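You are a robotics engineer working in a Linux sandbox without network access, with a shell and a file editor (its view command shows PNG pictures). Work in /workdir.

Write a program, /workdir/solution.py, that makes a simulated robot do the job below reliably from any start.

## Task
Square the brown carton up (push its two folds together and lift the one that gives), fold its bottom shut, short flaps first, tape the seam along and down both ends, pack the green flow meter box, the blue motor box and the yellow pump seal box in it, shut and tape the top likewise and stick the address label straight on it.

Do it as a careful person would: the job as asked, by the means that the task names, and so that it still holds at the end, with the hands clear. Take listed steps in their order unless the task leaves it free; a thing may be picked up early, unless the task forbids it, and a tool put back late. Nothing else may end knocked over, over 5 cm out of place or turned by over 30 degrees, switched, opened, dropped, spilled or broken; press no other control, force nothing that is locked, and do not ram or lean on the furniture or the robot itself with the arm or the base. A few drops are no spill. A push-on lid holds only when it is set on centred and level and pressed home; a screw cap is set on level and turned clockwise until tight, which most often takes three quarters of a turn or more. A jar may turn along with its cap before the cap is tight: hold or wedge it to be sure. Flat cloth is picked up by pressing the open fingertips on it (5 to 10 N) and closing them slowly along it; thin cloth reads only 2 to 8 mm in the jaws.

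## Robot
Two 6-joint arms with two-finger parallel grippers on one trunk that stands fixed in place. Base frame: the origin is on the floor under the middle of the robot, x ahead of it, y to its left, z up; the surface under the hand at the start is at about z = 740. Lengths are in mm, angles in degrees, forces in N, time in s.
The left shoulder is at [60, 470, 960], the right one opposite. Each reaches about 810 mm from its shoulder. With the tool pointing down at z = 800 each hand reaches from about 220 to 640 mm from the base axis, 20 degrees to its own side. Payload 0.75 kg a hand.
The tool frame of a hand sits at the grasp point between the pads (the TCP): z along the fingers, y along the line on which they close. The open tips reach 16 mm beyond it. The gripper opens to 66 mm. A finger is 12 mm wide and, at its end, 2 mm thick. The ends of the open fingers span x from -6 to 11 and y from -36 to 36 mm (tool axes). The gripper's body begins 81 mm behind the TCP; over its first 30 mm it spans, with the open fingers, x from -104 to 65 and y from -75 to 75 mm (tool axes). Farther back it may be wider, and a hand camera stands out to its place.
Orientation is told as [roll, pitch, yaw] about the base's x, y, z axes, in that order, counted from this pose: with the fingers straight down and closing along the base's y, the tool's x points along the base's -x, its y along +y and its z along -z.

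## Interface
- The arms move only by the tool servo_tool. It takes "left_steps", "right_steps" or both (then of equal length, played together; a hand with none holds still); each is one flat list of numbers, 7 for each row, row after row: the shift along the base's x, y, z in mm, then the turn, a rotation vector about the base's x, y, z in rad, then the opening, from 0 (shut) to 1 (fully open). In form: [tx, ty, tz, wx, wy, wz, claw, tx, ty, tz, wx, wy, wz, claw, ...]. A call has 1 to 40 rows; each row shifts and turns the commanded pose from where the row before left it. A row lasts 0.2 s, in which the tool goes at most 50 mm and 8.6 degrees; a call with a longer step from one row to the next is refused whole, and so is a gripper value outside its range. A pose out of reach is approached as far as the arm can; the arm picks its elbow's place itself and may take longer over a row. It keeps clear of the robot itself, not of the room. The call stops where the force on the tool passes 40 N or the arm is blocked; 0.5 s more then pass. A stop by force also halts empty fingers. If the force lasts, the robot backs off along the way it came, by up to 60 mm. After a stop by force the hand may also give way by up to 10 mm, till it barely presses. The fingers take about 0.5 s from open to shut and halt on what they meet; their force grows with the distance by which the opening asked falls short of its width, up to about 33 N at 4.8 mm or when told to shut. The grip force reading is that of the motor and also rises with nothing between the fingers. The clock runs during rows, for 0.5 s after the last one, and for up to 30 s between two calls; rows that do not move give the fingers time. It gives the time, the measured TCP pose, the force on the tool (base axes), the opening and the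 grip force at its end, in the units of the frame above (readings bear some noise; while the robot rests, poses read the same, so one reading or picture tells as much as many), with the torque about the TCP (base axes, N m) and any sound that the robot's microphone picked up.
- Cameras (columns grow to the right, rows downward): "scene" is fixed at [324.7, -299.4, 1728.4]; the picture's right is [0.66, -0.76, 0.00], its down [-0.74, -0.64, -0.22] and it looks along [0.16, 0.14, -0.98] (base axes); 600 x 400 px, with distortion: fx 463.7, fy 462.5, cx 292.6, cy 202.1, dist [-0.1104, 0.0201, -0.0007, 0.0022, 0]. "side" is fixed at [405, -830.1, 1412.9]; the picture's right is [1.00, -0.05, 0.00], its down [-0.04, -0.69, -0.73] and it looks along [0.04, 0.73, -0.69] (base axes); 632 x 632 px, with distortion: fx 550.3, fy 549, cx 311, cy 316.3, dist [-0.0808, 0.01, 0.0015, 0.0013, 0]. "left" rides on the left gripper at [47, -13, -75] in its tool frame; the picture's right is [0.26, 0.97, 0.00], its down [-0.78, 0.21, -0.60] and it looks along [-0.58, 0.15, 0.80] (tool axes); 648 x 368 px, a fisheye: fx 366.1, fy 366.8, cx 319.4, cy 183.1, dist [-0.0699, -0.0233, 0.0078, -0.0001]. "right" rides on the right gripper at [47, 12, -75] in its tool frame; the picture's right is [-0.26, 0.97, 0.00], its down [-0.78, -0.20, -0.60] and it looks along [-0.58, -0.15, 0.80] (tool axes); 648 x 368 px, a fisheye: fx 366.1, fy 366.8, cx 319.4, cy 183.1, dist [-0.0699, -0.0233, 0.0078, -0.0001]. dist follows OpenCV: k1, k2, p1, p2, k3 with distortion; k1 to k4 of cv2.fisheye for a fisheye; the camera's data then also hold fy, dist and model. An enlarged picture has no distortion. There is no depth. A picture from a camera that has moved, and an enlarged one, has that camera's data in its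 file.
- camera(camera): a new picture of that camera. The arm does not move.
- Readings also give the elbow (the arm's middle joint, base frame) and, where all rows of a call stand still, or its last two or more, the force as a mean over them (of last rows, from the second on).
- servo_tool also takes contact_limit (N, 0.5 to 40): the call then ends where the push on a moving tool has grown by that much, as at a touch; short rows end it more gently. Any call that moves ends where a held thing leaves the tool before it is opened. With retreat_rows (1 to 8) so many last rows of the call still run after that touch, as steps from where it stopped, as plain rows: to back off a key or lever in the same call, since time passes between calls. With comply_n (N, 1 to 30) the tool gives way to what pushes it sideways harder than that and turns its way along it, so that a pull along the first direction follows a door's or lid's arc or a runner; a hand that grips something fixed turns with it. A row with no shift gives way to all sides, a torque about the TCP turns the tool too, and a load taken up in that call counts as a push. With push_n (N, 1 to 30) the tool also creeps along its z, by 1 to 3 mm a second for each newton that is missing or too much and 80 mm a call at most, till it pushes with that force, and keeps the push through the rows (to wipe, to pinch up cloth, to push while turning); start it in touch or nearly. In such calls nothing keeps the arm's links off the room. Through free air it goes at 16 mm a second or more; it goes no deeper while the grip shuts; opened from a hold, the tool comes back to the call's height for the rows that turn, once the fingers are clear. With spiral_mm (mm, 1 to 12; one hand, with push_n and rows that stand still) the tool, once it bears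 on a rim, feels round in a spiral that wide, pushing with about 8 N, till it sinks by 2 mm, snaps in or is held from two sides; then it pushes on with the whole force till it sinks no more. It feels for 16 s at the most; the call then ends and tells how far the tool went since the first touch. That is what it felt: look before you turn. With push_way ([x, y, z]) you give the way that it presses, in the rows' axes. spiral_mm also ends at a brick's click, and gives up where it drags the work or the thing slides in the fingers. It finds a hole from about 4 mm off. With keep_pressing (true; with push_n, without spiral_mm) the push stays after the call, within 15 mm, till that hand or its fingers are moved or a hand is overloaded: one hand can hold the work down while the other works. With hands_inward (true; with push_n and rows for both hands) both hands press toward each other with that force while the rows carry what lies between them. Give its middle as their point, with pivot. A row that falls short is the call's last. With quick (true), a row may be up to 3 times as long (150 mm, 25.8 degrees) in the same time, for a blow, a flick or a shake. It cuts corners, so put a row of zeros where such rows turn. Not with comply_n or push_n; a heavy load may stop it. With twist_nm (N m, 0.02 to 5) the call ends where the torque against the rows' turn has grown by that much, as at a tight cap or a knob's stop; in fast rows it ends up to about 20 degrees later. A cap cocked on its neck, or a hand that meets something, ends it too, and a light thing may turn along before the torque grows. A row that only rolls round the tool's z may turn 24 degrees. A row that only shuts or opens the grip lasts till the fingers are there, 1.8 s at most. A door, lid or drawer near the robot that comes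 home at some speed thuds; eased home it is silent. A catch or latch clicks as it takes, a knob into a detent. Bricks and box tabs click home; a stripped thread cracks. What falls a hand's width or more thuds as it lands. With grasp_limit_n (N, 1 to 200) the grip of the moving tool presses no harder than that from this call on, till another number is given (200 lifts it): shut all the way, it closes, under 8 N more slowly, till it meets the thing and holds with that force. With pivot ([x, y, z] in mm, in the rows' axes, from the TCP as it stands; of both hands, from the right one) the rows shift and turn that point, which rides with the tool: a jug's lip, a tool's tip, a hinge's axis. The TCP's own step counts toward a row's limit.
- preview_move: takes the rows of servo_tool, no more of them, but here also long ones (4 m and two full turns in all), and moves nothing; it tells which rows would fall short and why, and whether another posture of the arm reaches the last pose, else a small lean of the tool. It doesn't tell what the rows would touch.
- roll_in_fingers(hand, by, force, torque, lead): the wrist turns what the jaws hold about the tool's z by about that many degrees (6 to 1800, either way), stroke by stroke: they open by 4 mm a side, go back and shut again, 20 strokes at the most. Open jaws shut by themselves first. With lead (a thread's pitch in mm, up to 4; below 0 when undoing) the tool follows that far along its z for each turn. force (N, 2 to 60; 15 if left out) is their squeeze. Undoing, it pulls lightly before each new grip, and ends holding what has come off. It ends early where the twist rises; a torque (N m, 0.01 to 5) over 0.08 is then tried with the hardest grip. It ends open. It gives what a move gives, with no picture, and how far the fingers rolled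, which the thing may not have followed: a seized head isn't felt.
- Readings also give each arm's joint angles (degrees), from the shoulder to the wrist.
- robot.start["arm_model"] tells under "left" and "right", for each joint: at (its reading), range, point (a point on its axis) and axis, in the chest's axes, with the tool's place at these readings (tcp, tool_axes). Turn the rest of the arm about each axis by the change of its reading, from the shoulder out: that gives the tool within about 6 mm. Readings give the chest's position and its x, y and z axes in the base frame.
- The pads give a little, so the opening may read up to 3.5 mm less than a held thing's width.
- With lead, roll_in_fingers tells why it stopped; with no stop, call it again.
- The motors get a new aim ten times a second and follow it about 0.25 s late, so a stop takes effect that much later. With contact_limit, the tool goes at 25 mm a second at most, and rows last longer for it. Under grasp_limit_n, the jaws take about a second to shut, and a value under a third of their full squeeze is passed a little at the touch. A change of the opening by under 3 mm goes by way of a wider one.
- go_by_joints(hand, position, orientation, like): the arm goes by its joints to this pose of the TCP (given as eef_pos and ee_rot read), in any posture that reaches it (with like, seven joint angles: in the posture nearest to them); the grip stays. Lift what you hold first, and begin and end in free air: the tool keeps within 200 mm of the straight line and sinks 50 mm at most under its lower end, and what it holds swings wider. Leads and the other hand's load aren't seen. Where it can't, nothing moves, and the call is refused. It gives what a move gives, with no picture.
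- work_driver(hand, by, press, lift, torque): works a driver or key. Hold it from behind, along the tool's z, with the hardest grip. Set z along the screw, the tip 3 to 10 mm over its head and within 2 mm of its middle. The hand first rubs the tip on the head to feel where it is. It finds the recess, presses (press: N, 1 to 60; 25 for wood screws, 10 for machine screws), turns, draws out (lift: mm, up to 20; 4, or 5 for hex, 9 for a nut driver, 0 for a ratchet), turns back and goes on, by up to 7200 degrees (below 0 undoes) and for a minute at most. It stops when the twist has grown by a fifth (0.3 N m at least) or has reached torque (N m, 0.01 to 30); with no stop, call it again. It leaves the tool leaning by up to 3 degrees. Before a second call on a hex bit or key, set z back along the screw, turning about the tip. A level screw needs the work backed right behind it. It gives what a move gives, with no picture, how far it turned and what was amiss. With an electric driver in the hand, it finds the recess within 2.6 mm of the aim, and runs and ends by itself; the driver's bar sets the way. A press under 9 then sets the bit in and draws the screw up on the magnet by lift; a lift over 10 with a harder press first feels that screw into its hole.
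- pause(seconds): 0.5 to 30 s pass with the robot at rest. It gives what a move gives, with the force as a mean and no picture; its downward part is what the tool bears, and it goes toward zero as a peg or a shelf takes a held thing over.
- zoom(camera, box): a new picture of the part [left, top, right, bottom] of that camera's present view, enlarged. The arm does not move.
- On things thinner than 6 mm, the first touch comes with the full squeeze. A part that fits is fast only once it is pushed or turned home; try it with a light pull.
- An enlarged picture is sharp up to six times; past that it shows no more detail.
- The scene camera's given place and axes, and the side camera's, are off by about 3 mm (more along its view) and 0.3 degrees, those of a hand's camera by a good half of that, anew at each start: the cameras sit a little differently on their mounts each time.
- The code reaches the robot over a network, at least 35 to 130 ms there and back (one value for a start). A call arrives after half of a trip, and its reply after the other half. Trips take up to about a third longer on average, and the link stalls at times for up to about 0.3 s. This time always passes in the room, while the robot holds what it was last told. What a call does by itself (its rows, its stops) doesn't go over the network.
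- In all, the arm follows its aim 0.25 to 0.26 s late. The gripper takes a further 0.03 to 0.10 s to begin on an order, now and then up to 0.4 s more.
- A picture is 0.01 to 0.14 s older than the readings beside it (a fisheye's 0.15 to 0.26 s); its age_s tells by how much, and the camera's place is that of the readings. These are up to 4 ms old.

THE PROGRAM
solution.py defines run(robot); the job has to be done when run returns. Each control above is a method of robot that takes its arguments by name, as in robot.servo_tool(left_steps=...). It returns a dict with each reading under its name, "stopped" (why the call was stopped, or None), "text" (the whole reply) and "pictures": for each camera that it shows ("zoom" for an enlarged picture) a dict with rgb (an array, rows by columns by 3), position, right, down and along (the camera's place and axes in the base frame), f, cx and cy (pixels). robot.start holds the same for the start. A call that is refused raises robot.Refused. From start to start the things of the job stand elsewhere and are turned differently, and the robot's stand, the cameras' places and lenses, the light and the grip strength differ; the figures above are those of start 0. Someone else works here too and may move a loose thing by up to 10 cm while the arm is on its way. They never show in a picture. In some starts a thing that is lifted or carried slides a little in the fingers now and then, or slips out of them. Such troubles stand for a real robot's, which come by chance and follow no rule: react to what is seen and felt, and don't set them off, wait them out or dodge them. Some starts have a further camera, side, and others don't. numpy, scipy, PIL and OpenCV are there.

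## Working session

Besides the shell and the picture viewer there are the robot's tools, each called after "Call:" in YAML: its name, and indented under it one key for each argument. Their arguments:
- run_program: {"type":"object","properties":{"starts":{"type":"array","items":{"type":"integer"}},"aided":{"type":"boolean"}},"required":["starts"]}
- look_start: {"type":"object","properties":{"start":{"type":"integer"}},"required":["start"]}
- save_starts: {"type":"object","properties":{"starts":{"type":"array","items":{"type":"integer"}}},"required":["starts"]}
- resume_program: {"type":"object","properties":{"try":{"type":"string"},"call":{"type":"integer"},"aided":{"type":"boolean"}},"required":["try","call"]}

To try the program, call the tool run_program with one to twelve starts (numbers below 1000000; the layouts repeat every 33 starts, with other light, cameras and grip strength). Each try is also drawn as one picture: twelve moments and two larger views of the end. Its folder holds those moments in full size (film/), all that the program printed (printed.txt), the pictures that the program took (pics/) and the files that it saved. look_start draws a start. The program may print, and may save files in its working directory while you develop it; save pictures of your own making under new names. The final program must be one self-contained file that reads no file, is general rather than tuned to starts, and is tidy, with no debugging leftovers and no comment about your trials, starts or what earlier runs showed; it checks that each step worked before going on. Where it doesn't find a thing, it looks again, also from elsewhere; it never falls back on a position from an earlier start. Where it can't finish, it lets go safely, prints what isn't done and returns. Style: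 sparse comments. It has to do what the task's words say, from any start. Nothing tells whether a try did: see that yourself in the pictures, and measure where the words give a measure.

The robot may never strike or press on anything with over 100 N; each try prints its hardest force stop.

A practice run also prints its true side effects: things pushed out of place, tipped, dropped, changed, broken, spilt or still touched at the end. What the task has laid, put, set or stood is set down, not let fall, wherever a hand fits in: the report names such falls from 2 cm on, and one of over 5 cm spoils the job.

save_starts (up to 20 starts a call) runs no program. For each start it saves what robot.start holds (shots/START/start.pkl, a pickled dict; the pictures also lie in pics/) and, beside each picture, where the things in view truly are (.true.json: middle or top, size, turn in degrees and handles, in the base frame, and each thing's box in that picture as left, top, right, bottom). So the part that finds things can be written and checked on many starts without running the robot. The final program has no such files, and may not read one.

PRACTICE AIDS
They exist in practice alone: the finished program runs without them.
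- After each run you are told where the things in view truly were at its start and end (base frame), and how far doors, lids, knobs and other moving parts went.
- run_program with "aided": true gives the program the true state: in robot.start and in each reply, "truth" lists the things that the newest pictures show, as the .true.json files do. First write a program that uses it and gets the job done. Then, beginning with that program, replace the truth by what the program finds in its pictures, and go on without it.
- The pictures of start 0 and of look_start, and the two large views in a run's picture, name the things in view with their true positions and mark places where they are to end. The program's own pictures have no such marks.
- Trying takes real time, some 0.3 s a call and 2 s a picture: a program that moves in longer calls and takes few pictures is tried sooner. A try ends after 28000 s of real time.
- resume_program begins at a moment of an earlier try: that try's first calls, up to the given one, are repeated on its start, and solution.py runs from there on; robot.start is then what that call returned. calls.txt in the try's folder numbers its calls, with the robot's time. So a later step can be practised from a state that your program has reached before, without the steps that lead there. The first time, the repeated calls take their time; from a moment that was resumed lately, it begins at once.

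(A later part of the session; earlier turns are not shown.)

```bash
cd /workdir; cat src/i_tape.py
```

```text
# ---------------------------------------------------------------- the tape

DOWN = 54.0                                             # how far the tape runs down the ends
GUN_GRASP = Pose((-40, -17, -5), down(0, 47, 180))      # the handle's tail bears against the hand
GUN_HOLD = Pose(GUN_GRASP.p, turn(Y, -4) @ GUN_GRASP.R)
GUN_PARTS = {"roll": Block(Pose(ROLL), (106, 106, 58)), "handle": Block(Pose(HANDLE), (128, 28, 30)),
             "nose": Block(Pose((118, -34, 0)), (72, 60, 58))}


class Taper(Folder):
    def lay_gun(self, pose):
        self.gun = pose
        self.things.update({name: Block(pose @ part.pose, part.size) for name, part in GUN_PARTS.items()})

    def hold_gun(self, grasp):
        self.held[self.right] = "gun", Block(grasp.inverse(), NONE)
        points = np.vstack([part.points() for part in GUN_PARTS.values()])
        self.right.take_up(grasp.local(points), 3.5, grasp.local(ROLLER))

    def gun_grasp(self):
        """At the handle, twisted a little where the wrist would be at its end; the jaws then turn the gun."""
        blocks = self.obstacles(*GUN_PARTS)[2:]
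        for twist in (0, 4, -4, 8, -8, 12, -12, 16, -16):
            pose = self.gun @ Pose(GUN_GRASP.p, turn(Z, twist) @ GUN_GRASP.R)
            way = [self.right.ik(pose + Z * up) for up in (0, 45, 90)]
            if all(q is not None and self.right.slack(q) > 4 and q[3] * way[0][3] > 0 for q in way):
                return pose if clearance(pose.world(self.right.cloud(JAW)), blocks + [PLATFORM]) > 3 else None
        return None

    def find_gun(self):
        self.lay_gun(self.search(lambda views: find_gun(self.masked(views)), self.gun.p, "the tape gun"))

    def slide_gun(self, place):
        """Takes the lying gun by its handle from above and slides it to the place."""
        arm, blocks = self.right, self.obstacles(*GUN_PARTS)
        poses = [self.gun.toward(place, t) for t in np.linspace(0, 1, 7)]
        ways = [list(itertools.takewhile(lambda p: min(self.fits(arm, p + Z * up, blocks) for up in (0, 60)) > 3,
                                         [pose @ Pose((x, HANDLE[1], 2), down(head, tilt, roll)) for pose in poses]))
                for x in (-60, -100) for head, tilt in ((0, 5), (0, 25), (180, 15)) for roll in (0, 180)]
        way = max(ways, key=len)
        if len(way) < 2:
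            raise Trouble("the right hand does not reach the tape gun")
        self.send(arm, Aim(way[0] + Z * 60, JAW))
        self.fly(arm, Aim(way[0] + Z * 40), within=3)
        self.go(arm, Aim(way[0]), speed=70)
        if self.grip(arm, 0) > 15:
            self.go(arm, [Aim(pose + Z * 2) for pose in way], speed=80)
        self.grip(arm, JAW)
        self.fly(arm, Aim(arm.goal + Z * 60))
        self.lay_gun(poses[len(way) - 1])

    def take_gun(self):
        arm = self.right
        for _ in range(5):
            self.rest(arm)
            self.find_gun()
            was, pose = self.gun, self.gun_grasp()
            if pose is None:
                self.gun_home = self.gun_home or was
                self.slide_gun(level(*self.gun_home.p, np.clip(self.gun_home.yaw, -10, 15)))
                continue
            self.send(arm, Aim(pose + Z * 90, JAW))
            views = self.masked(self.look(arm))
            self.gun = find_gun(views[-1:], was) or find_gun(views, was) or was + Z * 100
            pose = self.gun_grasp()
            if pose is None or norm(self.gun.p - was.p) > 25:
                continue
            self.gun_home = self.gun_home or self.gun
            self.send(arm, Aim(pose + Z * 50), *GUN_PARTS)
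            self.fly(arm, Aim(pose + Z * 40), within=2.5)
            self.go(arm, Aim(pose), speed=70)
            if 17 < self.grip(arm, 0) < 27:
                self.hold_gun(GUN_HOLD)
                self.gun_taken = pose
                for name in GUN_PARTS:
                    del self.things[name]
                self.fly(arm, [Aim(pose + Z * 8), Aim(pose + Z * 16), Aim(pose + Z * 90)], speed=80)
                return
            self.grip(arm, JAW)
            self.fly(arm, Aim(pose + Z * 90))
        raise Trouble("the right hand does not get hold of the tape gun")

    def see_gun(self):
        """Finds from the left hand's picture how the gun sits in the right, and how far it has slid along its handle."""
        views, grasp = self.masked([self.view("left")]), self.held[self.right][1].pose.inverse()

        def pose(x):
            return self.right.pose @ grasp.inverse() @ Pose(grasp.p) @ nudge(x) @ Pose(-grasp.p)

        for slides, share in (([0], 0.45), (range(0, 130, 20), 0.35)):
            found = best_fit(views, lambda x: gun_model(pose(x)), [np.r_[slide, np.zeros(5)] for slide in slides], (7, 1, 3, 1.2, 6, 0.6),
                             spans=(40, 28, 18, 12, 7, 4, 4))
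            if found.share > share and found.length > 100:
                self.hold_gun(pose(found.x).inverse() @ self.right.pose)
                break
        return GUN_GRASP.p[0] - self.held[self.right][1].pose.inverse().p[0]

    def regrip_gun(self):
        """Stands the gun on its roller beyond the far end, and runs the fingers down its handle."""
        arm, place = self.right, (END + WHEEL + 35, TABLE + WHEEL - TOP - self.carton.p[2], 12)
        self.go(arm, [self.roller(place[0], place[1] + 12, 12), self.roller(*place, 0, 2)], speed=50)
        self.grip(arm, 28)
        self.hold_gun(GUN_HOLD)
        self.go(arm, self.roller(*place, 0, 3), speed=50)
        if not 17 < self.grip(arm, 0) < 27:
            raise Slipped("the tape gun slipped out of the fingers")

    def put_gun(self):
        arm, pose = self.right, self.gun_taken
        self.send(arm, Aim(pose + Z * 60), speed=170)
        self.fly(arm, Aim(pose + Z * 25), within=3)
        self.go(arm, Aim(pose + Z * 14), speed=40)
        self.go(arm, Aim(pose, None, -Z * 2), speed=20, contact_limit=14)
        self.release(arm, JAW)
        self.lay_gun(self.gun)
        self.fly(arm, Aim(pose + Z * 90), speed=100)

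    def roller(self, u, w, lean, push=0, press=0, aside=0):
        """The roller's axis over the seam, w above the top, the handle leaning toward the near end."""
        box = self.carton
        R = box.R @ turn(Y, -lean) @ np.column_stack([-Z, X, -Y])
        gun = Pose(box(u, aside, TOP + w) - R @ ROLLER, R)
        return Aim(gun @ self.held[self.right][1].pose.inverse(), None, box.u * push - Z * press)

    def roll(self, way, push, press=0, aside=0):
        """Presses the roller on at the first (u, w, lean) and rolls on."""
        self.go(self.right, [self.roller(*place, push, press, aside) for place in way], speed=25)

    def unrolled(self):
        """How often the tape has been heard to unroll since this was last asked, counted anew after each snap."""
        heard, self.heard = self.heard, ""
        return [piece.count("rip") for piece in heard.split("snap")]

    def start_strip(self):
        """Rolls the tape up the far end, while the left hand holds the long flaps down."""
        left, right, roller, far, box = self.left, self.right, self.roller, END + WHEEL, self.carton
        self.send(right, roller(far + 35, 30, 13), speed=170)
        self.approach(left=over_seam(box, 75, JAW, aside=15))
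        self.see_gun()
        self.glide(over_seam(box, 55, JAW), roller(far + 30, 20, 11), within=3)
        self.go(left, [over_seam(box, 40), over_seam(box, 15, JAW, 6), over_seam(box, 0, 50, 11)], speed=60)
        for _ in range(4):
            if self.see_gun() < 25:
                self.fly(right, [roller(far + 28, -DOWN, 10), roller(far + 16, -DOWN, 10)], within=2.5)
            if self.see_gun() < 25:
                self.unrolled()
                self.roll([(far, -DOWN, 10), (far, -3, 10)], -4, aside=-2)
                if self.unrolled()[-1]:
                    return
            else:
                self.regrip_gun()
            self.fly(right, [Aim(right.goal + box.u * 20), roller(far + 30, 20, 11)], within=3)
        raise Trouble("the tape does not stick")

    def lay_strip(self):
        """One strip from the far end over the seam to the near end. False if it did not stick all along."""
        left, right, roller, far, box = self.left, self.right, self.roller, END + WHEEL, self.carton
        self.start_strip()
        self.go(right, [roller(far, 10, 11, -3), roller(far - 4, 22, 12, -1), roller(END - 8, 22, 13, -0.5)], speed=30)
        self.roll([(END - 10, WHEEL, 14), (45, WHEEL, 15)], -1, 6.5, aside=2)
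        self.fly(left, [over_seam(box, 25), over_seam(box, 40, aside=110), beside_seam(box, 30, aside=40),
                        beside_seam(box, 15)])
        self.go(left, beside_seam(box, force=12), speed=60)
        self.roll([(35, WHEEL, 17), (-95, WHEEL, 40)], -1.5, 6.5, aside=3)
        self.go(right, [roller(-END - 4, WHEEL, 42, -2, 3), roller(-far - 8, 6, 46, -2, 1), roller(-far - 14, -8, 51, -1, 1),
                        roller(-far - 8, -19, 54, 0, 1)], speed=35)
        stuck = min(self.unrolled()) >= 7
        self.roll([(-far, -21, 55), (-far, 2 - DOWN, 55)], 4.6, 1, aside=4)
        stuck &= self.unrolled()[0] > 0 and right.pose.p[2] - right.goal.p[2] < 15
        for out in range(25, 170, 20):
            self.go(right, roller(-far - out, min(-46 + out * 0.6, 20), 45), speed=50)
            if self.heard.rfind("snap") > self.heard.rfind("rip"):
                break
        self.glide([beside_seam(box, 25), beside_seam(box, 60, aside=100)], [roller(-far - 70, 40, 40), roller(-far - 30, 90, 30)])
        self.stand(box, (90, 90, 90, 90))
        return stuck

    def taped(self, box, glare=True):
        """Whether tape, or its glare, shows on both sides of the seam from end to end."""
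        strip, card = (box.world(grid(np.arange(-100, 101, 4), (-v, v), TOP)) for v in (7, 55))
        shown = np.zeros(strip.shape[:2])
        for view in self.look():
            light = sample(view.light, view.project(strip)) / np.nanmedian(sample(view.light, view.project(card)))
            shown = np.fmax(shown, np.maximum(view.at("tape", strip), ramp(light, 1.1, 1.25) * glare))
        return (shown < 0.4).sum(0).max() <= 4

    def turn_over(self):
        for _ in range(4):
            self.rest()
            self.see_carton()
            x, y, yaw = *self.carton.p[:2], self.carton.yaw
            bottom_up = level(x, y, TABLE + LONG_HINGE + FLAP, yaw)
            if not self.taped(bottom_up, glare=not self.upright):
                self.stand(level(x, y, TABLE + TOP, yaw), (0, 0, 0, 0))
                return
            self.stand(bottom_up, (90, 90, 90, 90))
            self.settle()
            self.roll_over()
        raise Trouble("the carton does not turn over")

    def tape(self):
        for _ in range(4):
            if self.gun_home:
                self.return_gun()
            self.settle()
            if self.strips and (self.strips[-1] or len(self.strips) > 1) and self.taped(self.carton):
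                self.strips = []
                return
            if len(self.strips) < 3:
                self.take_gun()
                self.strips.append(self.lay_strip())
        raise Trouble("the tape does not hold the flaps")

    def return_gun(self):
        for _ in range(4):
            if self.right in self.held:
                self.rest(self.left)
                self.put_gun()
            self.rest()
            self.find_gun()
            if norm(self.gun.p - self.gun_home.p) < 22 and abs(wrap(self.gun.yaw - self.gun_home.yaw)) < 12:
                self.gun_home = None
                return
            self.slide_gun(self.gun_home)
        raise Trouble("the tape gun does not get back to its place")
```

```bash
cd /workdir; cat src/a_geometry.py src/b_arms.py
```

```text
"""Squares, tapes, packs, shuts and labels the carton. Millimetres, degrees and newtons throughout."""
import contextlib
import copy
import itertools
import re
from collections import namedtuple

import cv2
import numpy as np

X, Y, Z = np.eye(3)
NONE = np.zeros(3)
HANDS = ("left", "right")
TABLE = 740.0


class Trouble(Exception):
    pass


class Slipped(Trouble):
    pass


# ---------------------------------------------------------------- geometry

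def vec(*v):
    return np.array(v, float)


def norm(v):
    return float(np.linalg.norm(v))


def unit(v):
    return v / norm(v)


def sin(a):
    return np.sin(np.radians(a))


def cos(a):
    return np.cos(np.radians(a))


def wrap(a, period=360):
    return (a + period / 2) % period - period / 2


def heading(v):
    return float(np.degrees(np.arctan2(v[1], v[0])))


def spin(v):
    return cv2.Rodrigues(np.radians(v))[0]


def turn(axis, angle):
    return spin(unit(axis) * angle)


def between(R0, R1):
    return np.degrees(cv2.Rodrigues(R1 @ R0.T)[0].ravel())


def axes(z, y):
    z = unit(z)
    y = unit(y - z * (y @ z))
    return np.column_stack([np.cross(y, z), y, z])


def down(head, tilt=0, roll=0):
    """The tool's axes with the fingers down, leaning by tilt so that they point toward the heading."""
    return turn(Z, head) @ turn(Y, -tilt) @ turn(Z, roll) @ np.diag([-1.0, 1, -1])


class Pose:
    def __init__(self, p, R=np.eye(3)):
        self.p, self.R = np.array(p, float), R
        self.u, self.v, self.w = R.T

    def __call__(self, u, v=0, w=0):
        return self.p + self.R @ (u, v, w)

    def __matmul__(self, other):
        return Pose(self(*other.p), self.R @ other.R)

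    def __add__(self, shift):
        return Pose(self.p + shift, self.R)

    def __sub__(self, shift):
        return Pose(self.p - shift, self.R)

    @property
    def yaw(self):
        return heading(self.u)

    def inverse(self):
        return Pose(-self.p @ self.R, self.R.T)

    def world(self, points):
        return points @ self.R.T + self.p

    def local(self, points):
        return (points - self.p) @ self.R

    def toward(self, other, t):
        return Pose(self.p + (other.p - self.p) * t, spin(between(self.R, other.R) * t) @ self.R)


def level(x, y, z, yaw):
    return Pose((x, y, z), turn(Z, yaw))


def nudge(x):
    return Pose(x[:3], spin(x[3:6]))


def cuboid(size, middle=NONE):
    face = vec([-1, -1, 1], [1, -1, 1], [1, 1, 1], [-1, 1, 1])
    return np.array([np.roll(face * (1, 1, s), k, 1) for k in range(3) for s in (1, -1)]) * size / 2 + middle


def frustum(low, high, n):
    """Points through the solid between two rectangles, each given as (x0, x1, y0, y1, z)."""
    return np.array([(x, y, r[4]) for r in np.linspace(low, high, n[2])
                     for x in np.linspace(r[0], r[1], n[0]) for y in np.linspace(r[2], r[3], n[1])])


class Block:
    def __init__(self, pose, size):
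        self.pose, self.size = pose, np.array(size, float)

    def gap(self, points):
        d = np.abs(self.pose.local(points)) - self.size / 2
        return float((np.linalg.norm(np.maximum(d, 0), axis=-1) + np.minimum(d.max(-1), 0)).min())

    def points(self):
        a, b, c = self.size / 2
        n = np.clip(self.size // 25 + 2, 2, 12).astype(int)
        return self.pose.world(frustum((-a, a, -b, b, -c), (-a, a, -b, b, c), n))


class Cluster(Block):
    """Blocks that lie within a bounding one."""

    def __init__(self, pose, size, parts):
        super().__init__(pose, size)
        self.parts = parts

    def gap(self, points):
        gap = super().gap(points)
        return gap if gap > 25 else clearance(points, self.parts)


def clearance(points, blocks):
    return min((b.gap(points) for b in blocks), default=1e3)


# ---------------------------------------------------------------- the arms

UPPER, ELBOW_SET, FORE, HAND, TIP, JAW = 305.9, 11.31, 300.0, 199.7, 16.0, 66.0
REACH = 599.0
LIMITS = vec([-172, -101, 6, -172, -102, -172], [172, 68, 174, 172, 123, 172])
STIFFNESS = vec(70, 250, 180, 28, 45, 6.5) * np.pi / 180     # N m per degree
FRICTION = vec(0.27, 0.66, 0.5, 0.22, 0.15, 0.36)            # degrees by which a joint trails
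SAG = vec(0, 3.3, 1.3, 5.3, 3.5, 0)                          # degrees per metre of lever
REST = vec(-25, -18, 112, 0, 80, 0)
BODY = [frustum((-22, 28, -76, 76, -78), (-22, 28, -76, 76, -110), (3, 8, 2)),
        frustum((28, 62, -28, 28, -74), (28, 62, -28, 28, -96), (2, 3, 2)),
        frustum((-107, -54, -27, 27, -93), (-117, -30, -27, 27, -116), (4, 3, 2)),
        frustum((-100, -30, -27, 27, -126), (-80, -30, -27, 27, -136), (3, 3, 2)),
        frustum((-35, 35, -35, 35, -110), (-35, 35, -35, 35, -225), (3, 3, 5))]

Aim = namedtuple("Aim", "pose width force", defaults=(None, NONE))


def tips(point, R, width=None, force=NONE):
    return Aim(Pose(point - TIP * R[:, 2], R), width, force)


def series(steps):
    return {hand: [step[hand] for step in steps] for hand in steps[0]}


def fingers(width):
    w = width / 2
    one = frustum((-6, 6, w, w + 2, TIP), (-28, 28, w, w + 30, -56), (3, 2, 7))
    return [one, one * (1, -1, 1)]


def reading(reply, hand):
    roll, pitch, yaw = reply[hand + "_ee_rot"]
    return Pose(reply[hand + "_eef_pos"], turn(Z, yaw) @ turn(Y, pitch) @ turn(X, roll) @ down(0))


class Arm:
    """One arm. Its true joint angles differ from the read ones by a bias and a flex, both found from pictures."""

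    def __init__(self, hand, reply):
        self.hand, self.side = hand, 1 if hand == "right" else -1
        self.shoulder = vec(*reply["arm_model"][hand]["point"][1]) + reply["chest position"]
        self.error, self.way = np.zeros(10), np.zeros(6)
        self.take_up()
        self.read(reply)
        self.lens = self.told.inverse() @ camera_pose(reply["pictures"][hand])
        self.opening = self.width
        self.anchor()

    def take_up(self, points=np.zeros((0, 3)), weight=0.0, nose=NONE):
        """Notes what the hand holds: points through it, its weight, and the point with which it presses."""
        self.carried, self.weight, self.nose = points, weight, nose

    def read(self, reply):
        self.told = reading(reply, self.hand)
        self.q = np.delete(vec(*reply[self.hand + "_joint angles"]), 2)
        self.width = reply[self.hand + "_width"]

    def chain(self, q):
        """The tool's pose, and a point and the axis of each joint."""
        waist = turn(Z, self.side * q[0])
        elbow = self.shoulder + waist @ (sin(q[1] + ELBOW_SET), 0, cos(q[1] + ELBOW_SET)) * UPPER
        fore = waist @ turn(Y, q[1] + q[2]) @ turn(Z, self.side * q[3])
        wrist = elbow + fore[:, 2] * FORE
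        R = fore @ turn(Y, q[4]) @ turn(Z, self.side * q[5])
        return (Pose(wrist + R[:, 2] * HAND, R), vec(self.shoulder, self.shoulder, elbow, wrist, wrist, wrist),
                vec(Z * self.side, waist[:, 1], waist[:, 1], fore[:, 2] * self.side, fore[:, 1], R[:, 2] * self.side))

    def fk(self, q):
        return self.chain(q)[0]

    def stretch(self, pose):
        return norm(pose(0, 0, -HAND) - self.shoulder)

    def ik(self, pose, bend=1):
        """Joint angles with the wrist bent the given way, or None."""
        w = pose(0, 0, -HAND) - self.shoulder
        d = norm(w)
        if not 150 < d < REACH + 3:
            return None
        lift = 90 - np.degrees(np.arcsin(w[2] / d))
        upper = lift - np.degrees(np.arccos((UPPER ** 2 + d * d - FORE ** 2) / (2 * UPPER * d))) - ELBOW_SET
        fore = lift + np.degrees(np.arccos((FORE ** 2 + d * d - UPPER ** 2) / (2 * FORE * d)))
        M = (turn(Z, heading(w)) @ turn(Y, fore)).T @ pose.R
        q = vec(self.side * heading(w), upper, fore - upper, self.side * heading(bend * M[:, 2]),
                bend * np.degrees(np.arccos(np.clip(M[2, 2], -1, 1))),
                self.side * heading(bend * M[2] * (-1, 1, 1)))
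        return q if self.slack(q) > 0 else None

    def slack(self, q):
        """How far the joints are from their ends and the wrist from straight."""
        read = q - self.error[:6]
        return min((read - LIMITS[0]).min(), (LIMITS[1] - read).min(), read[4] * np.sign(q[4]) - 5)

    def lean(self, pose, limit=REACH - 6):
        """The pose, tilted away from the shoulder as far as the reach needs."""
        axis = np.cross(pose.p - self.shoulder, Z)
        for angle in range(0, 70, 2):
            leaning = Pose(pose.p, turn(axis, angle) @ pose.R)
            if self.stretch(leaning) < limit:
                break
        return leaning

    def levers(self, q):
        pose, points, axis = self.chain(q)
        elbow, wrist, hand = points[2], points[3], pose(0, 0, 90 - HAND)
        masses = vec(hand, (elbow + wrist + hand) / 3, (wrist + hand) / 2, hand, hand, hand)
        return (np.cross(masses - points, -Z) * axis).sum(1) / 1000

    def bias(self, levers, error=None):
        error = self.error if error is None else error
        return error[:6] + np.r_[0, error[6:10], 0] * (levers - (0, 0.3, 0.2, 0, 0, 0))

    @property
    def actual(self):
        return self.q + self.bias(self.levers(self.q))

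    @property
    def pose(self):
        return self.fk(self.actual) @ self.fk(self.q).inverse() @ self.told

    @property
    def tip(self):
        return self.pose(0, 0, TIP)

    def cloud(self, width=None):
        return np.vstack(BODY + fingers(self.opening if width is None else width) + [self.carried])

    def give(self, q, force):
        """How far the joints' commands lie from q while the tool is there and exerts the force, friction aside."""
        (pose, points, axis), levers = self.chain(q), self.levers(q)
        moment = np.cross(pose(*self.nose) - points, force) + np.cross(pose(*self.nose / 3) - points, Z * self.weight)
        torque = (moment * axis).sum(1) / 1000
        return torque / STIFFNESS - SAG * levers - self.bias(levers)

    def anchor(self):
        """At rest in free air the readings tell where the command stands."""
        self.joints, self.force = self.actual, NONE
        self.drive = self.joints + self.give(self.joints, NONE)
        self.sent = self.fk(self.drive + FRICTION * self.way)

    def command(self, q, force):
        drive = q + self.give(q, force)
        self.way = np.clip(self.way + (drive - self.drive) / 0.08, -1, 1)
        self.joints, self.force, self.drive = q, force, drive
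        return self.fk(drive + FRICTION * self.way)

    @property
    def goal(self):
        return self.fk(self.joints)


class Arms:
    def __init__(self, robot):
        self.robot = robot
        self.left, self.right = (Arm(hand, robot.start) for hand in HANDS)
        self.both = (self.left, self.right)
        self.heard = ""

    def take(self, reply):
        for arm in self.both:
            arm.read(reply)
        self.heard += " ".join(re.findall(r"heard.*", reply["text"]))
        return reply

    def wait(self, seconds):
        self.take(self.robot.pause(seconds=seconds))

    def play(self, tracks, **options):
        """Runs lists of (joints, width, force), an entry to a row. False if the call was stopped."""
        poses = {arm: [arm.sent] + [arm.command(q, force) for q, _, force in track] for arm, track in tracks.items()}
        rows = {arm: [] for arm in tracks}
        for i in range(len(next(iter(tracks.values())))):
            steps = {arm: (P[i + 1].p - P[i].p, between(P[i].R, P[i + 1].R)) for arm, P in poses.items()}
            n = int(max(max(norm(shift) / 49.5, norm(angle) / 8.5) for shift, angle in steps.values())) + 1
            for arm, (shift, angle) in steps.items():
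                rows[arm] += [np.r_[shift / n, np.radians(angle) / n, np.clip(tracks[arm][i][1] / JAW, 0, 1)]] * n
        for first in range(0, len(next(iter(rows.values()))), 40):
            steps = {arm.hand + "_steps": np.ravel(r[first:first + 40]).tolist() for arm, r in rows.items()}
            stopped = self.take(self.robot.servo_tool(**steps, **options))["stopped"]
            if stopped:
                found = re.search(r"row (\d+)", stopped)
                for arm, r in rows.items():
                    self.halted(arm, r[:first + (int(found[1]) if found else 1)], "row's line" in stopped)
                if "left the tool" in stopped:
                    raise Slipped("a thing slipped out of the fingers")
                if "as was asked" not in stopped:
                    raise Trouble("the %s" % stopped.split(";")[0].replace("stopped", "arm stopped", 1))
                return False
        for arm in tracks:
            arm.sent, arm.opening = poses[arm][-1], tracks[arm][-1][1]
        return True

    @staticmethod
    def halted(arm, rows, on_line):
        sent = arm.sent
        for row in rows:
            sent = Pose(sent.p + row[:3], spin(np.degrees(row[3:6])) @ sent.R)
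        line = rows[-1][:3]
        arm.anchor()
        arm.opening = rows[-1][6] * JAW
        arm.sent = sent + line * ((arm.told.p - sent.p) @ line) / (line @ line + 1e-9) if on_line else arm.told

    def move(self, left=None, right=None, speed=120, rate=36, **options):
        """Takes each hand along straight lines through its aims. Lists for two hands are played together."""
        ways = {arm: way if isinstance(way, list) else [way] for arm, way in zip(self.both, (left, right)) if way}
        last = {arm: Aim(arm.goal, arm.opening, arm.force) for arm in ways}
        tracks = {arm: [] for arm in ways}
        for i in range(max(map(len, ways.values()))):
            aims = {arm: way[min(i, len(way) - 1)] for arm, way in ways.items()}
            n = int(max(max(norm(a.pose.p - last[arm].pose.p) / speed, norm(a.force - last[arm].force) / 25,
                            norm(between(last[arm].pose.R, a.pose.R)) / rate) for arm, a in aims.items()) * 5) + 1
            for arm, aim in aims.items():
                was = last[arm]
                last[arm] = aim = aim._replace(width=was.width if aim.width is None else aim.width)
                for t in np.arange(1, n + 1) / n:
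                    q = arm.ik(arm.lean(was.pose.toward(aim.pose, t), REACH), np.sign(arm.joints[4]))
                    if q is None or np.abs(q - (tracks[arm][-1][0] if tracks[arm] else arm.joints)).max() > 60:
                        raise Trouble("the %s hand cannot reach %s" % (arm.hand, aim.pose.p.round()))
                    tracks[arm].append((q, aim.width, was.force + (aim.force - was.force) * t))
        return self.play(tracks, **options)

    def go(self, arm, way, **options):
        return self.move(**{arm.hand: way}, **options)

    def glide(self, left=None, right=None, within=None, **options):
        """A move that ends in free air; with a tolerance, what is left of the error is taken out."""
        ways = {arm: way for arm, way in zip(self.both, (left, right)) if way}
        for _ in range(3):
            self.move(**{arm.hand: way for arm, way in ways.items()}, **options)
            goals = {arm: arm.goal for arm in ways}
            for arm in ways:
                arm.anchor()
            ways = {arm: Aim(g) for arm, g in goals.items() if within and norm(g.p - arm.pose.p) > within}
            if not ways:
                break

    def fly(self, arm, way, **options):
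        self.glide(**{arm.hand: way}, **options)

    def sweep(self, routes, speed=210, rate=38):
        """Takes arms through lists of joint angles, in free air."""
        tracks = {arm: [] for arm in routes}
        for arm, route in routes.items():
            for q0, q1 in zip([arm.joints] + route, route):
                P = [arm.fk(q) for q in np.linspace(q0, q1, 6)]
                n = int(25 * max(max(norm(b.p - a.p) / speed, norm(between(a.R, b.R)) / rate)
                                 for a, b in zip(P, P[1:]))) + 1
                tracks[arm] += [(q, arm.opening, NONE) for q in np.linspace(q0, q1, n + 1)[1:]]
        n = max(map(len, tracks.values())) + 1
        self.play({arm: track + track[-1:] * (n - len(track)) for arm, track in tracks.items()})
        for arm in routes:
            arm.anchor()

    def grip(self, arm, width):
        self.play({arm: [(arm.joints, width, arm.force)] * 2})
        return arm.width
```

```bash
cd /workdir; cat src/c_sight.py src/d_things.py src/e_eyes.py
```

```text
# ---------------------------------------------------------------- pictures

# hue, its tolerance, and the strengths of colour between which a pixel begins to count and counts fully
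COLOURS = {"brown": (-58, 15, 0, 0.37), "tape": (-59, 12, 0.44, 0.68), "yellow": (-82, 13, 0, 0.8),
           "green": (-147, 28, 0, 0.7), "blue": (133, 25, 0, 0.55), "red": (-6, 22, 0, 0.75)}
RIM = np.linspace(0, 1, 11)[:, None]
Fit = namedtuple("Fit", "x share length")


def camera_pose(picture):
    return Pose(picture["position"], axes(vec(*picture["along"]), vec(*picture["down"])))


def ramp(value, low, high):
    return np.clip((value - low) / (high - low), 0, 1)


def sample(image, uv):
    uv = uv.astype(np.float32)
    return cv2.remap(image, uv[..., 0], uv[..., 1], cv2.INTER_LINEAR, borderValue=np.nan)


def grey_of(rgb):
    """The colour cast and the brightness of the grey that fills most of a picture."""
    p = rgb.reshape(-1, 3)[::7] + 8.0
    tint, cast = np.log(p[:, ::2] / p[:, 1:2]), np.zeros(2)
    for radius in (0.2, 0.12, 0.08, 0.05):
        grey = (p[:, 1] > 50) & (p.max(1) < 250) & (np.linalg.norm(tint - cast, axis=1) < radius)
        if grey.sum() < 50:
            return cast, np.median(p[:, 1])
        cast = np.median(tint[grey], 0)
    return cast, np.percentile(p[grey, 1], 60)


class View:
    def __init__(self, name, picture, grey=None):
        self.name, self.data, self.told = name, picture, camera_pose(picture)
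        self.pose, self.grey, self.maps = self.told, grey or grey_of(picture["rgb"]), {}
        p = cv2.GaussianBlur(picture["rgb"].astype(np.float32), (0, 0), 0.7) + 8
        tint = np.log(p[..., ::2] / p[..., 1:2]) - self.grey[0]
        self.hue, self.strength = np.degrees(np.arctan2(tint[..., 1], tint[..., 0])), np.linalg.norm(tint, axis=-1)
        self.light = (p[..., 1] / self.grey[1]).astype(np.float32)
        self.clear = np.ones_like(self.light)

    def map(self, colour):
        if colour not in self.maps:
            if colour == "white":
                m = ramp(self.light, 1.1, 1.7) * ramp(self.strength, 0.3, 0.15)
            else:
                hue, tolerance, low, high = COLOURS[colour]
                m = ramp(self.strength, low, high) * ramp(np.abs(wrap(self.hue - hue)), tolerance + 4, tolerance - 4)
            if colour in BOXES:
                printed = np.maximum(m, self.map("white") * cv2.dilate(m, np.ones((25, 25))))
                m = cv2.morphologyEx(printed, cv2.MORPH_CLOSE, np.ones((5, 5)))
            self.maps[colour] = m.astype(np.float32)
        return self.maps[colour]

    def project(self, points, pose=None):
        q, d = (pose or self.pose).local(points), self.data
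        r = np.hypot(q[..., 0], q[..., 1]) + 1e-9
        angle = np.arctan2(r, q[..., 2])
        if d.get("model") == "fisheye":
            t = np.minimum(angle, 1.25)
            out = t * np.polyval([*d["dist"][::-1], 1], t * t) + angle - t
        else:
            out = np.tan(np.minimum(angle, 1.0))
        x, y = q[..., 0] / r * out, q[..., 1] / r * out
        if d.get("model") == "radial":
            k1, k2, p1, p2, k3 = d["dist"]
            s = np.polyval([k3, k2, k1, 1], out ** 2)
            x, y = (x * s + 2 * p1 * x * y + p2 * (out ** 2 + 2 * x * x),
                    y * s + 2 * p2 * x * y + p1 * (out ** 2 + 2 * y * y))
        return np.stack([d["cx"] + d["f"] * x, d["cy"] + d.get("fy", d["f"]) * y], -1)

    def hide(self, points):
        points = points[self.pose.local(points)[:, 2] > 15]
        if len(points) > 2:
            hull = cv2.convexHull(self.project(points).astype(np.int32))
            cv2.fillConvexPoly(self.clear, hull, 0)
            cv2.polylines(self.clear, [hull], True, 0, 5)

    def at(self, colour, points):
        """How much of the colour shows at these points; nan where they are not in sight."""
        uv = self.project(points)
        return np.where(sample(self.clear, uv) > 0.5, sample(self.map(colour), uv), np.nan)


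def seen(views, colour, points):
    values = np.array([view.at(colour, points) for view in views])
    count = np.isfinite(values).sum(0)
    return np.where(count > 0, np.nansum(values, 0) / np.maximum(count, 1), np.nan)


def grid(xs, ys, z):
    return np.stack(np.meshgrid(xs, ys, [z], indexing="ij"), -1)[:, :, 0].astype(float)


def blobs(views, colour, z, close):
    """Patches of a colour in the plane at height z, the largest first, as (area, middle, sides, yaw)."""
    points = grid(np.arange(190, 730, 3), np.arange(-850, 520, 3), z)
    mask = (np.nan_to_num(seen(views, colour, points)) > 0.55).astype(np.uint8)
    mask = cv2.morphologyEx(mask, cv2.MORPH_CLOSE, np.ones((close, close), np.uint8))
    mask = cv2.morphologyEx(mask, cv2.MORPH_OPEN, np.ones((3, 3), np.uint8))
    found = []
    for contour in cv2.findContours(mask, cv2.RETR_EXTERNAL, cv2.CHAIN_APPROX_NONE)[0]:
        middle, sides, yaw = cv2.minAreaRect(points[contour[:, 0, 1], contour[:, 0, 0], :2].astype(np.float32))
        found.append((cv2.contourArea(contour) * 9, middle, sorted(sides)[::-1], yaw + 90 * (sides[1] > sides[0])))
    return sorted(found, reverse=True)


def rims(quads):
    return quads[:, :, None] * (1 - RIM) + np.roll(quads, -1, 1)[:, :, None] * RIM


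def outline(view, pose, quads, colour, span):
    """Matches a model's outline with the nearest border of its colour, within span millimetres."""
    points = rims(quads)
    uv = view.project(points, pose)
    mask = np.zeros_like(view.light)
    for polygon in uv.reshape(len(quads), -1, 2):
        cv2.fillPoly(mask, [(polygon * 8).astype(np.int32)], 1, shift=3)
    along = np.gradient(uv, axis=2)
    length = np.linalg.norm(along, axis=-1) + 1e-9
    normal = along[..., ::-1] * (1, -1) / length[..., None]
    normal *= np.sign(((uv - uv.mean((1, 2), keepdims=True)) * normal).sum(-1))[..., None]
    scale = np.linalg.norm(points - pose.p, axis=-1).ravel() / view.data["f"]
    uv, normal = uv.reshape(-1, 2), normal.reshape(-1, 2)
    across = uv[:, None] + normal[:, None] * vec(-2.5, 2.2)[:, None]
    inside, outside = sample(mask, across).T
    usable = (inside > 0.5) & (outside < 0.3) & (sample(view.clear, across).min(1) > 0.5)
    i = np.flatnonzero(usable & np.tile((RIM[:, 0] > 0) & (RIM[:, 0] < 1), len(quads) * 4))
    if not len(i):
        return None
    step, k = np.maximum(0.5, span / scale[i] / 12), np.arange(-12, 13)
    line = uv[i, None] + normal[i, None] * (np.arange(-16, 17) * step[:, None])[..., None]
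    shade = sample(view.map(colour), line)
    drop = np.nan_to_num(sum(shade[:, 4 - j:29 - j] - shade[:, 4 + j:29 + j] for j in range(1, 5)) / 4)
    drop = np.maximum(drop, 0) * (sample(view.clear, line)[:, 6:31] > 0.5)
    best = np.argmax(drop * (1 - (k / 17) ** 2), 1)
    top = drop[np.arange(len(i)), best]
    peak = np.maximum(drop - 0.6 * top[:, None], 0) * (np.abs(np.arange(25) - best[:, None]) < 4) + 1e-9 * (k == 0)
    border = uv[i] + normal[i] * (peak @ k / peak.sum(1) * step)[:, None]
    return i, normal[i] * scale[i, None], border, ramp(top, 0.2, 0.45), length.ravel()[i] * scale[i]


def fit(views, model, guess, spread, spans=(24, 16, 10, 6, 4, 4), placed=lambda x, view: view.pose):
    """Adjusts x until the outlines of model(x), a list of (quads, colour), lie on those in the pictures."""
    n, blur = len(guess), np.eye(len(views)) * 0.5      # pixels by which colours may spread in each picture
    guess, spread, state = np.array(guess, float), np.array(spread, float), np.zeros(n + len(views))
    for span in spans:
        trials = guess + (state[:n] + np.eye(n + 1, n, -1) * 0.02) * spread
        models = [[(rims(quads).reshape(-1, 3), quads, colour) for quads, colour in model(t)] for t in trials]
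        matches = []
        for view, spreading in zip(views, blur):
            poses = [placed(t, view) for t in trials]
            for part, (_, quads, colour) in enumerate(models[0]):
                match = outline(view, poses[0], quads, colour, span)
                if match:
                    i, normal, border, weight, length = match
                    local = np.array([pose.local(m[part][0][i]) for pose, m in zip(poses, models)])
                    errors = ((view.project(local, Pose(NONE)) - border) * normal).sum(-1)
                    growth = np.outer(spreading, np.linalg.norm(normal, axis=1))
                    matches.append(np.vstack([errors[0] + state[n:] @ growth, weight, length,
                                              (errors[1:] - errors[0]) / 0.02, growth]))
        if not matches:
            return Fit(trials[0], 0.0, 0.0)
        (start, weight, length), slope = np.split(np.hstack(matches), [3])
        step, soft = np.zeros(len(state)), span / 3.5
        for _ in range(5):
            error = start + step @ slope
            weighted = slope * weight * length / 8 / (1 + (error / soft) ** 2) ** 2 / max(soft, 1.5) ** 2
            step = np.linalg.solve(weighted @ slope.T + np.eye(len(state)), -weighted @ start - state)
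        state += step
    good = length @ ((weight > 0.3) & (np.abs(error) < 3))
    return Fit(guess + state[:n] * spread, good / length.sum(), good)

# ---------------------------------------------------------------- the things

LONG, SHORT, CARD, FLAP = 105.0, 80.0, 3.5, 81.5     # half the inner length and width, thickness, flap length
LONG_HINGE, SHORT_HINGE = 50.5, 47.2                 # above the middle of the walls
TOP, END = LONG_HINGE + CARD, LONG + CARD            # the outer faces
FLAT = 2.3                                           # the angle between the walls of the flat carton
BOXES = {"green": (95.0, 48.0, 38.0), "yellow": (75.0, 52.0, 28.0), "blue": (50.0, 50.0, 40.0)}
LABEL, FEEDER_TOP = (100.0, 76.0), TABLE + 75
ROLL, ROLLER, HANDLE, WHEEL = vec(36.5, 9.5, 0), vec(141.5, -50.5, 0), vec(-90.5, -17, 0), 12.0
PLATFORM = Block(Pose((-115, 0, 700)), (600, 1400, 270))
BACK = Block(Pose((665, 0, TABLE), turn(Y, 20)) @ Pose((50, 0, 140)), (100, 2000, 280))
EDGE = 285.0                                         # the table begins no farther away than this
TABLE_TOP = Block(Pose((700, 0, TABLE - 100)), (1000, 3000, 200))


def carton(shear=0, upper=(0, 0, 0, 0), lower=(0, 0, 0, 0)):
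    """Outer faces about the middle of the walls. Flaps, inward from upright: +v, far, -v, near; None leaves one out."""
    side = vec(sin(shear), cos(shear), 0) * SHORT
    corners = [side - X * LONG, side + X * LONG, X * LONG - side, -X * LONG - side]
    quads = []
    for i, (a, b) in enumerate(zip(corners, corners[1:] + corners[:1])):
        along = unit(b - a)
        out = np.cross(Z, along)
        hinge = SHORT_HINGE if i % 2 else LONG_HINGE
        quads.append(vec(a - Z * hinge, b - Z * hinge, b + Z * hinge, a + Z * hinge) + out * CARD)
        for up, angle in ((Z, upper[i]), (-Z, lower[i])):
            if angle is not None:
                flap, face = (up * cos(angle) - out * sin(angle)) * FLAP, out * cos(angle) + up * sin(angle)
                c, d = a + along * 2, b - along * 2
                quads.append(vec(c, d, d + flap, c + flap) + up * hinge + face * CARD)
    return np.array(quads)


def panels(pose, flaps, inward=False):
    """The walls and upper flaps as blocks, thickened away from the side on which the hand is."""
    blocks = []
    for quad in pose.world(carton(0, flaps, (None,) * 4)):
        along, up = quad[1] - quad[0], quad[3] - quad[0]
        R = axes(np.cross(along, up), up)
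        blocks.append(Block(Pose(quad.mean(0) - R[:, 2] * (-20 if inward else 20 - CARD), R), (norm(along), norm(up), 40)))
    return blocks


def lying(base, angle):
    """The middle of a carton that lies on the wall whose middle is over base, its bottom flaps toward -v."""
    return base @ Pose((SHORT * cos(angle), 0, CARD + SHORT * sin(angle)), turn(X, 90))


def disc(middle, radius, height):
    ring = vec(*[(cos(a), sin(a), 0) for a in range(0, 361, 20)]) * radius + middle
    up = Z * height / 2
    sides = [(a - up, b - up, b + up, a + up) for a, b in zip(ring, ring[1:])]
    return vec(*sides, *[(middle + s, *(ring[i:i + 3] + s)) for i in range(0, 18, 2) for s in (up, -up)])


WEB = vec([[84, 32, -25], [131, -56, -25], [131, -56, 25], [84, 32, 25]])
GUN = [(disc(ROLL + Z * 26, 36, 2), "red"), (cuboid((125, 24, 28), HANDLE), "red"),
       (np.vstack([disc(ROLL, 53, 50), disc(ROLLER, WHEEL, 50), WEB]), "tape")]


def gun_model(pose):
    return [(pose.world(quads), colour) for quads, colour in GUN]


def box_model(colour, size, x):
    return [(level(x[0], x[1], TABLE + size[2] / 2, x[2]).world(cuboid(size)), colour)]


def lying_model(x):
    return [(lying(level(x[0], x[1], TABLE, x[2]), x[3]).world(carton(90 - x[3])), "brown")]


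def label_model(x):
    return [(level(*x).world(cuboid((*LABEL, 0))[:1]), "white")]


def best_fit(views, model, guesses, spread, **options):
    return max((fit(views, model, guess, spread, **options) for guess in guesses), key=lambda f: f.share * f.length)


def each_and_all(views):
    return [views] + [[view] for view in sorted(views, key=lambda v: v.pose.w[2])] * (len(views) > 1)


def find_box(views, colour, near=None, anywhere=True):
    """The box as a Block, whichever face it lies on, or None."""
    a, b, c = BOXES[colour]
    for some in each_and_all(views) * bool(near):
        found = fit(some, lambda x: box_model(colour, near.size, x), (*near.pose.p[:2], near.pose.yaw), (20, 20, 20))
        if found.share > 0.7 and found.length > 90:
            return Block(level(*found.x[:2], near.pose.p[2], found.x[2]), near.size)
    for some in each_and_all(views) * anywhere:
        for _, middle, _, yaw in [p for p in blobs(some, colour, TABLE + c * 0.7, 7) if 500 < p[0] < 14000][:2]:
            fits = [(best_fit(some, lambda x: box_model(colour, size, x),
                              [(*middle, yaw + d) for d in (0, 30, 60, 90, 120, 150)], (20, 20, 25)), size, bonus)
                    for size, bonus in (((a, b, c), 0.1), ((a, c, b), 0), ((b, c, a), 0))]
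            found, size, _ = max(fits, key=lambda f: f[0].share + f[2])
            if found.share > 0.55 and found.length > 90:
                return Block(level(*found.x[:2], TABLE + size[2] / 2, found.x[2]), size)
    return None


def find_flat(views):
    """x, y, yaw and wall angle of the flat carton, or None."""
    for some in each_and_all(views):
        for _, middle, _, yaw in [p for p in blobs(some, "brown", TABLE + 8, 3) if p[0] > 25000][:1]:
            yaws = [wrap(yaw + d + 70, 180) - 70 for d in (0, -15, 15, 90)]
            guesses = [(middle[0] - 80 * cos(a), middle[1] - 80 * sin(a), a, FLAT) for a in yaws]
            found = best_fit(views, lying_model, guesses, (40, 40, 20, 0.5), spans=(50, 40, 30, 20, 12, 7, 4))
            if found.share > 0.55 and found.length > 450:
                return found.x
    return None


def brown_places(views, z, yaw):
    """Guesses of x, y and yaw from the large brown patches in each picture."""
    return [(*middle, yaw + d) for view in views for area, middle, _, _ in blobs([view], "brown", z, 3)[:1]
            for d in (0, -25, 25, -55, 55, 90) if area > 15000]


def find_gun(views, near=None):
    """The pose of the lying tape gun, or None. With near, only there."""
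    for some in each_and_all(views):
        guesses = [(*near.p[:2], near.yaw)] if near else [
            (*(middle - (turn(Z, a) @ ROLL)[:2]), a) for area, middle, sides, _ in blobs(some, "red", TABLE + 56, 3)[:3]
            if area > 1500 and sides[0] < 100 for a in range(-180, 180, 15)]
        if guesses:
            found = best_fit(some, lambda x: gun_model(level(x[0], x[1], TABLE + 29, x[2])), guesses, (20, 20, 15))
            pose = level(found.x[0], found.x[1], TABLE + 29, found.x[2])
            handle = seen(some, "red", pose.world(grid(np.arange(-140, -35, 10), [HANDLE[1]], 14)))
            if found.share > 0.45 and found.length > 200 and np.nansum(handle) > 2.5:
                return pose
    return None


def find_label(views):
    """The label on its feeder, with u pointing into the feeder, or None."""
    for some in each_and_all(views):
        for _, middle, _, yaw in [p for p in blobs(some, "white", FEEDER_TOP, 9) if 4000 < p[0] < 10500][:3]:
            found = best_fit(some, label_model, [(*middle, FEEDER_TOP, yaw + d) for d in (0, 90)], (15, 15, 0.5, 15))
            if found.share > 0.6 and found.length > 200:
                return level(*found.x[:3], wrap(found.x[3], 180))
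    return None

# ---------------------------------------------------------------- looking and finding the way

class Eyes(Arms):
    def __init__(self, robot):
        super().__init__(robot)
        self.mounts = {name: np.zeros(6) for name in robot.start["pictures"]}
        self.greys = {}
        self.things = {}

    def placed(self, view, mount, error=None):
        if view.name not in HANDS:
            return view.told @ nudge(mount)
        arm = getattr(self, view.name)
        return arm.fk(view.q + arm.bias(view.levers, error)) @ view.lens @ nudge(mount)

    def view(self, name):
        view = View(name, self.robot.camera(camera=name)["pictures"][name], self.greys.get(name))
        for arm in self.both:
            if arm.hand == name:
                view.q, view.levers, view.lens = arm.q, arm.levers(arm.q), arm.fk(arm.q).inverse() @ view.told
        view.pose = self.placed(view, self.mounts[name])
        for arm in self.both:
            tool, joints, _ = arm.chain(arm.actual)
            for part in fingers(arm.width) + BODY * (name != arm.hand):
                view.hide(tool.world(part))
            for ends in (joints[1:3], joints[2:4]) * (name != arm.hand):
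                view.hide(np.vstack([cuboid((66, 66, 66), end).reshape(-1, 3) for end in ends]))
        return view

    def look(self, *arms):
        return [self.view(name) for name in [*sorted(set(self.mounts) - set(HANDS)), *(arm.hand for arm in arms)]]

    @staticmethod
    def steepest(views):
        return [max(views, key=lambda view: unit(view.pose.p - (430, -200, TABLE))[2])]

    def obstacles(self, *without):
        return [PLATFORM, BACK] + [block for name, block in self.things.items() if name not in without]

    def room(self, arm, route, blocks):
        """The least gap that the hand keeps on its way through these joint angles."""
        cloud, gap = arm.cloud(), 1e3
        for q0, q1 in zip(route, route[1:]):
            for q in np.linspace(q0, q1, int(np.abs(q1 - q0).max() / 4) + 2)[1:]:
                gap = min(gap, clearance(arm.fk(q).world(cloud), blocks))
        return gap

    @staticmethod
    def fits(arm, pose, blocks, width=JAW, bend=1):
        """The gap that the hand has at this pose; far below zero where the arm does not reach."""
        q = arm.ik(pose, bend)
        if q is None or arm.stretch(pose) > REACH - 8 or abs(q[4]) < 15 or arm.slack(q) < 3:
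            return -1e3
        return clearance(pose.world(arm.cloud(width)), blocks)

    def route(self, arm, goal, *without):
        """Joint angles that lead to the goal, over the things and clear of the other hand."""
        start, other = arm.joints, self.right if arm is self.left else self.left
        blocks = self.obstacles(*without) + [TABLE_TOP, Block(other.pose @ Pose((-28, 0, -110)), (190, 160, 250))]
        need = min(20, *(clearance(arm.fk(q).world(arm.cloud()), blocks) - 4 for q in (start, goal)))
        ups = [[arm.ik(arm.lean(arm.fk(q) + Z * up), np.sign(q[4])) for up in (70, 130, 185, 240)] for q in (start, goal)]
        routes = [[]] + [[q] for pair in zip(*ups) for q in pair] + [list(pair) for pair in zip(*ups)]
        routes += [[a, REST * (1, 1, 1, 1, np.sign(goal[4]), 1), b] for a, b in zip(*ups)]
        best = None
        for via in (r for r in routes if all(q is not None for q in r)):
            gap = self.room(arm, [start] + via + [goal], blocks)
            if gap >= need:
                return via + [goal]
            best = max(best or (gap, via), (gap, via), key=lambda r: r[0])
        if best[0] < min(need, 0):
            raise Trouble("the %s hand has no free way to %s" % (arm.hand, arm.fk(goal).p.round()))
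        return best[1] + [goal]

    def travel(self, left=None, right=None, without=(), **options):
        routes = {}
        for arm, aim in zip(self.both, (left, right)):
            if aim:
                goal = arm.ik(arm.lean(aim.pose, REACH), np.sign(arm.joints[4]))
                if goal is None:
                    raise Trouble("the %s hand cannot reach %s" % (arm.hand, aim.pose.p.round()))
                routes[arm] = self.route(arm, goal, *without)
                arm.opening = arm.opening if aim.width is None else aim.width
        self.sweep(routes, **options)

    def send(self, arm, aim, *without, **options):
        self.travel(**{arm.hand: aim}, without=without, **options)

    def rest(self, *arms):
        routes = {arm: self.route(arm, REST) for arm in arms or self.both if np.abs(arm.joints - REST).max() > 4}
        if routes:
            self.sweep(routes)

    def outlooks(self, arm, target, count):
        """Postures on the arm's own side, as unlike as can be, in which its camera faces the target."""
        found = []
        for x, y, z, roll in itertools.product((230, 330, 430, 530), (100, 220, 340), (980, 1070, 1160),
                                               (-70, -35, 0, 35, 70)):
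            eye = vec(x, -70 - arm.side * y, z)
            along = unit(target - eye)
            pose = Pose(eye, turn(along, roll) @ axes(along, -Z)) @ arm.lens.inverse()
            q, cloud = arm.ik(pose), pose.world(arm.cloud())
            if q is None or q[4] < 20 or np.abs(q[3::2]).max() > 115 or q[1] < -30 or norm(target - eye) > 560:
                continue
            own_side = (-arm.side * (cloud[:, 1] + 70)).min() > 25
            if own_side and cloud[:, 2].min() > self.skyline() + 50 and cloud[:, 0].max() < 640:
                found.append(q)
        chosen = [arm.joints]
        while found and len(chosen) <= count:
            chosen.append(max(found, key=lambda q: min(norm((q - c) * (1.5, 1.5, 1.5, 1, 1, 0.5)) for c in chosen)))
        tour = chosen[:1]
        while len(tour) < len(chosen):
            tour.append(min((q for q in chosen if not any(q is t for t in tour)), key=lambda q: norm(q - tour[-1])))
        return tour[1:]

    def skyline(self):
        return max([TABLE + 95] + [block.pose.p[2] + block.size[2] / 2 for block in self.things.values()])

    def search(self, finder, where, what):
        """What the finder makes of the fixed cameras' pictures, else of the hands' from several places."""
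        views = self.look()
        found = finder(views)
        for arm in sorted(self.both, key=lambda a: norm(a.shoulder - where)) if found is None else ():
            for q in self.outlooks(arm, where, 3):
                self.sweep({arm: self.route(arm, q)})
                found = finder([self.view(arm.hand)] + views)
                if found is not None:
                    break
            self.rest(arm)
            if found is not None:
                return found
            views = self.look()
        found = finder(views) if found is None else found
        if found is None:
            raise Trouble("cannot find " + what)
        return found

    def calibrate(self, views, flat, boxes):
        """Finds the errors of the arms and of the cameras' mounts that make all views of the things agree."""
        spread = {name: [1.5] * 3 + [0.2] * 3 + [2, 1, 1, 3.5, 3, 3.5] + [2] * 4 if name in HANDS
                  else [3, 3, 6, 0.3, 0.3, 0.3] for name in self.mounts}
        ends = np.cumsum([4 + 3 * len(boxes)] + [len(s) for s in spread.values()])
        part = {name: slice(a, b) for name, a, b in zip(spread, ends, ends[1:])}

        def model(x):
            return lying_model(x) + [box_model(colour, box.size, x[4 + 3 * i:])[0]
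                                     for i, (colour, box) in enumerate(boxes.items())]

        def placed(x, view):
            return self.placed(view, *np.split(x[part[view.name]], [6]))

        guess = np.r_[flat, [n for box in boxes.values() for n in (*box.pose.p[:2], box.pose.yaw)]]
        found = fit(views, model, np.r_[guess, np.zeros(ends[-1] - ends[0])],
                    [10, 10, 2, 0.1] + [10, 10, 5] * len(boxes) + sum(spread.values(), []),
                    (60, 45, 34, 24, 16, 10, 6, 5, 4), placed)
        if found.share < 0.75:
            return False
        for name in self.mounts:
            self.mounts[name] = found.x[part[name]][:6]
            self.greys[name] = tuple(np.median([v.grey[i] for v in views if v.name == name], 0) for i in (0, 1))
        for arm in self.both:
            arm.error = found.x[part[arm.hand]][6:]
            arm.anchor()
        return found
```

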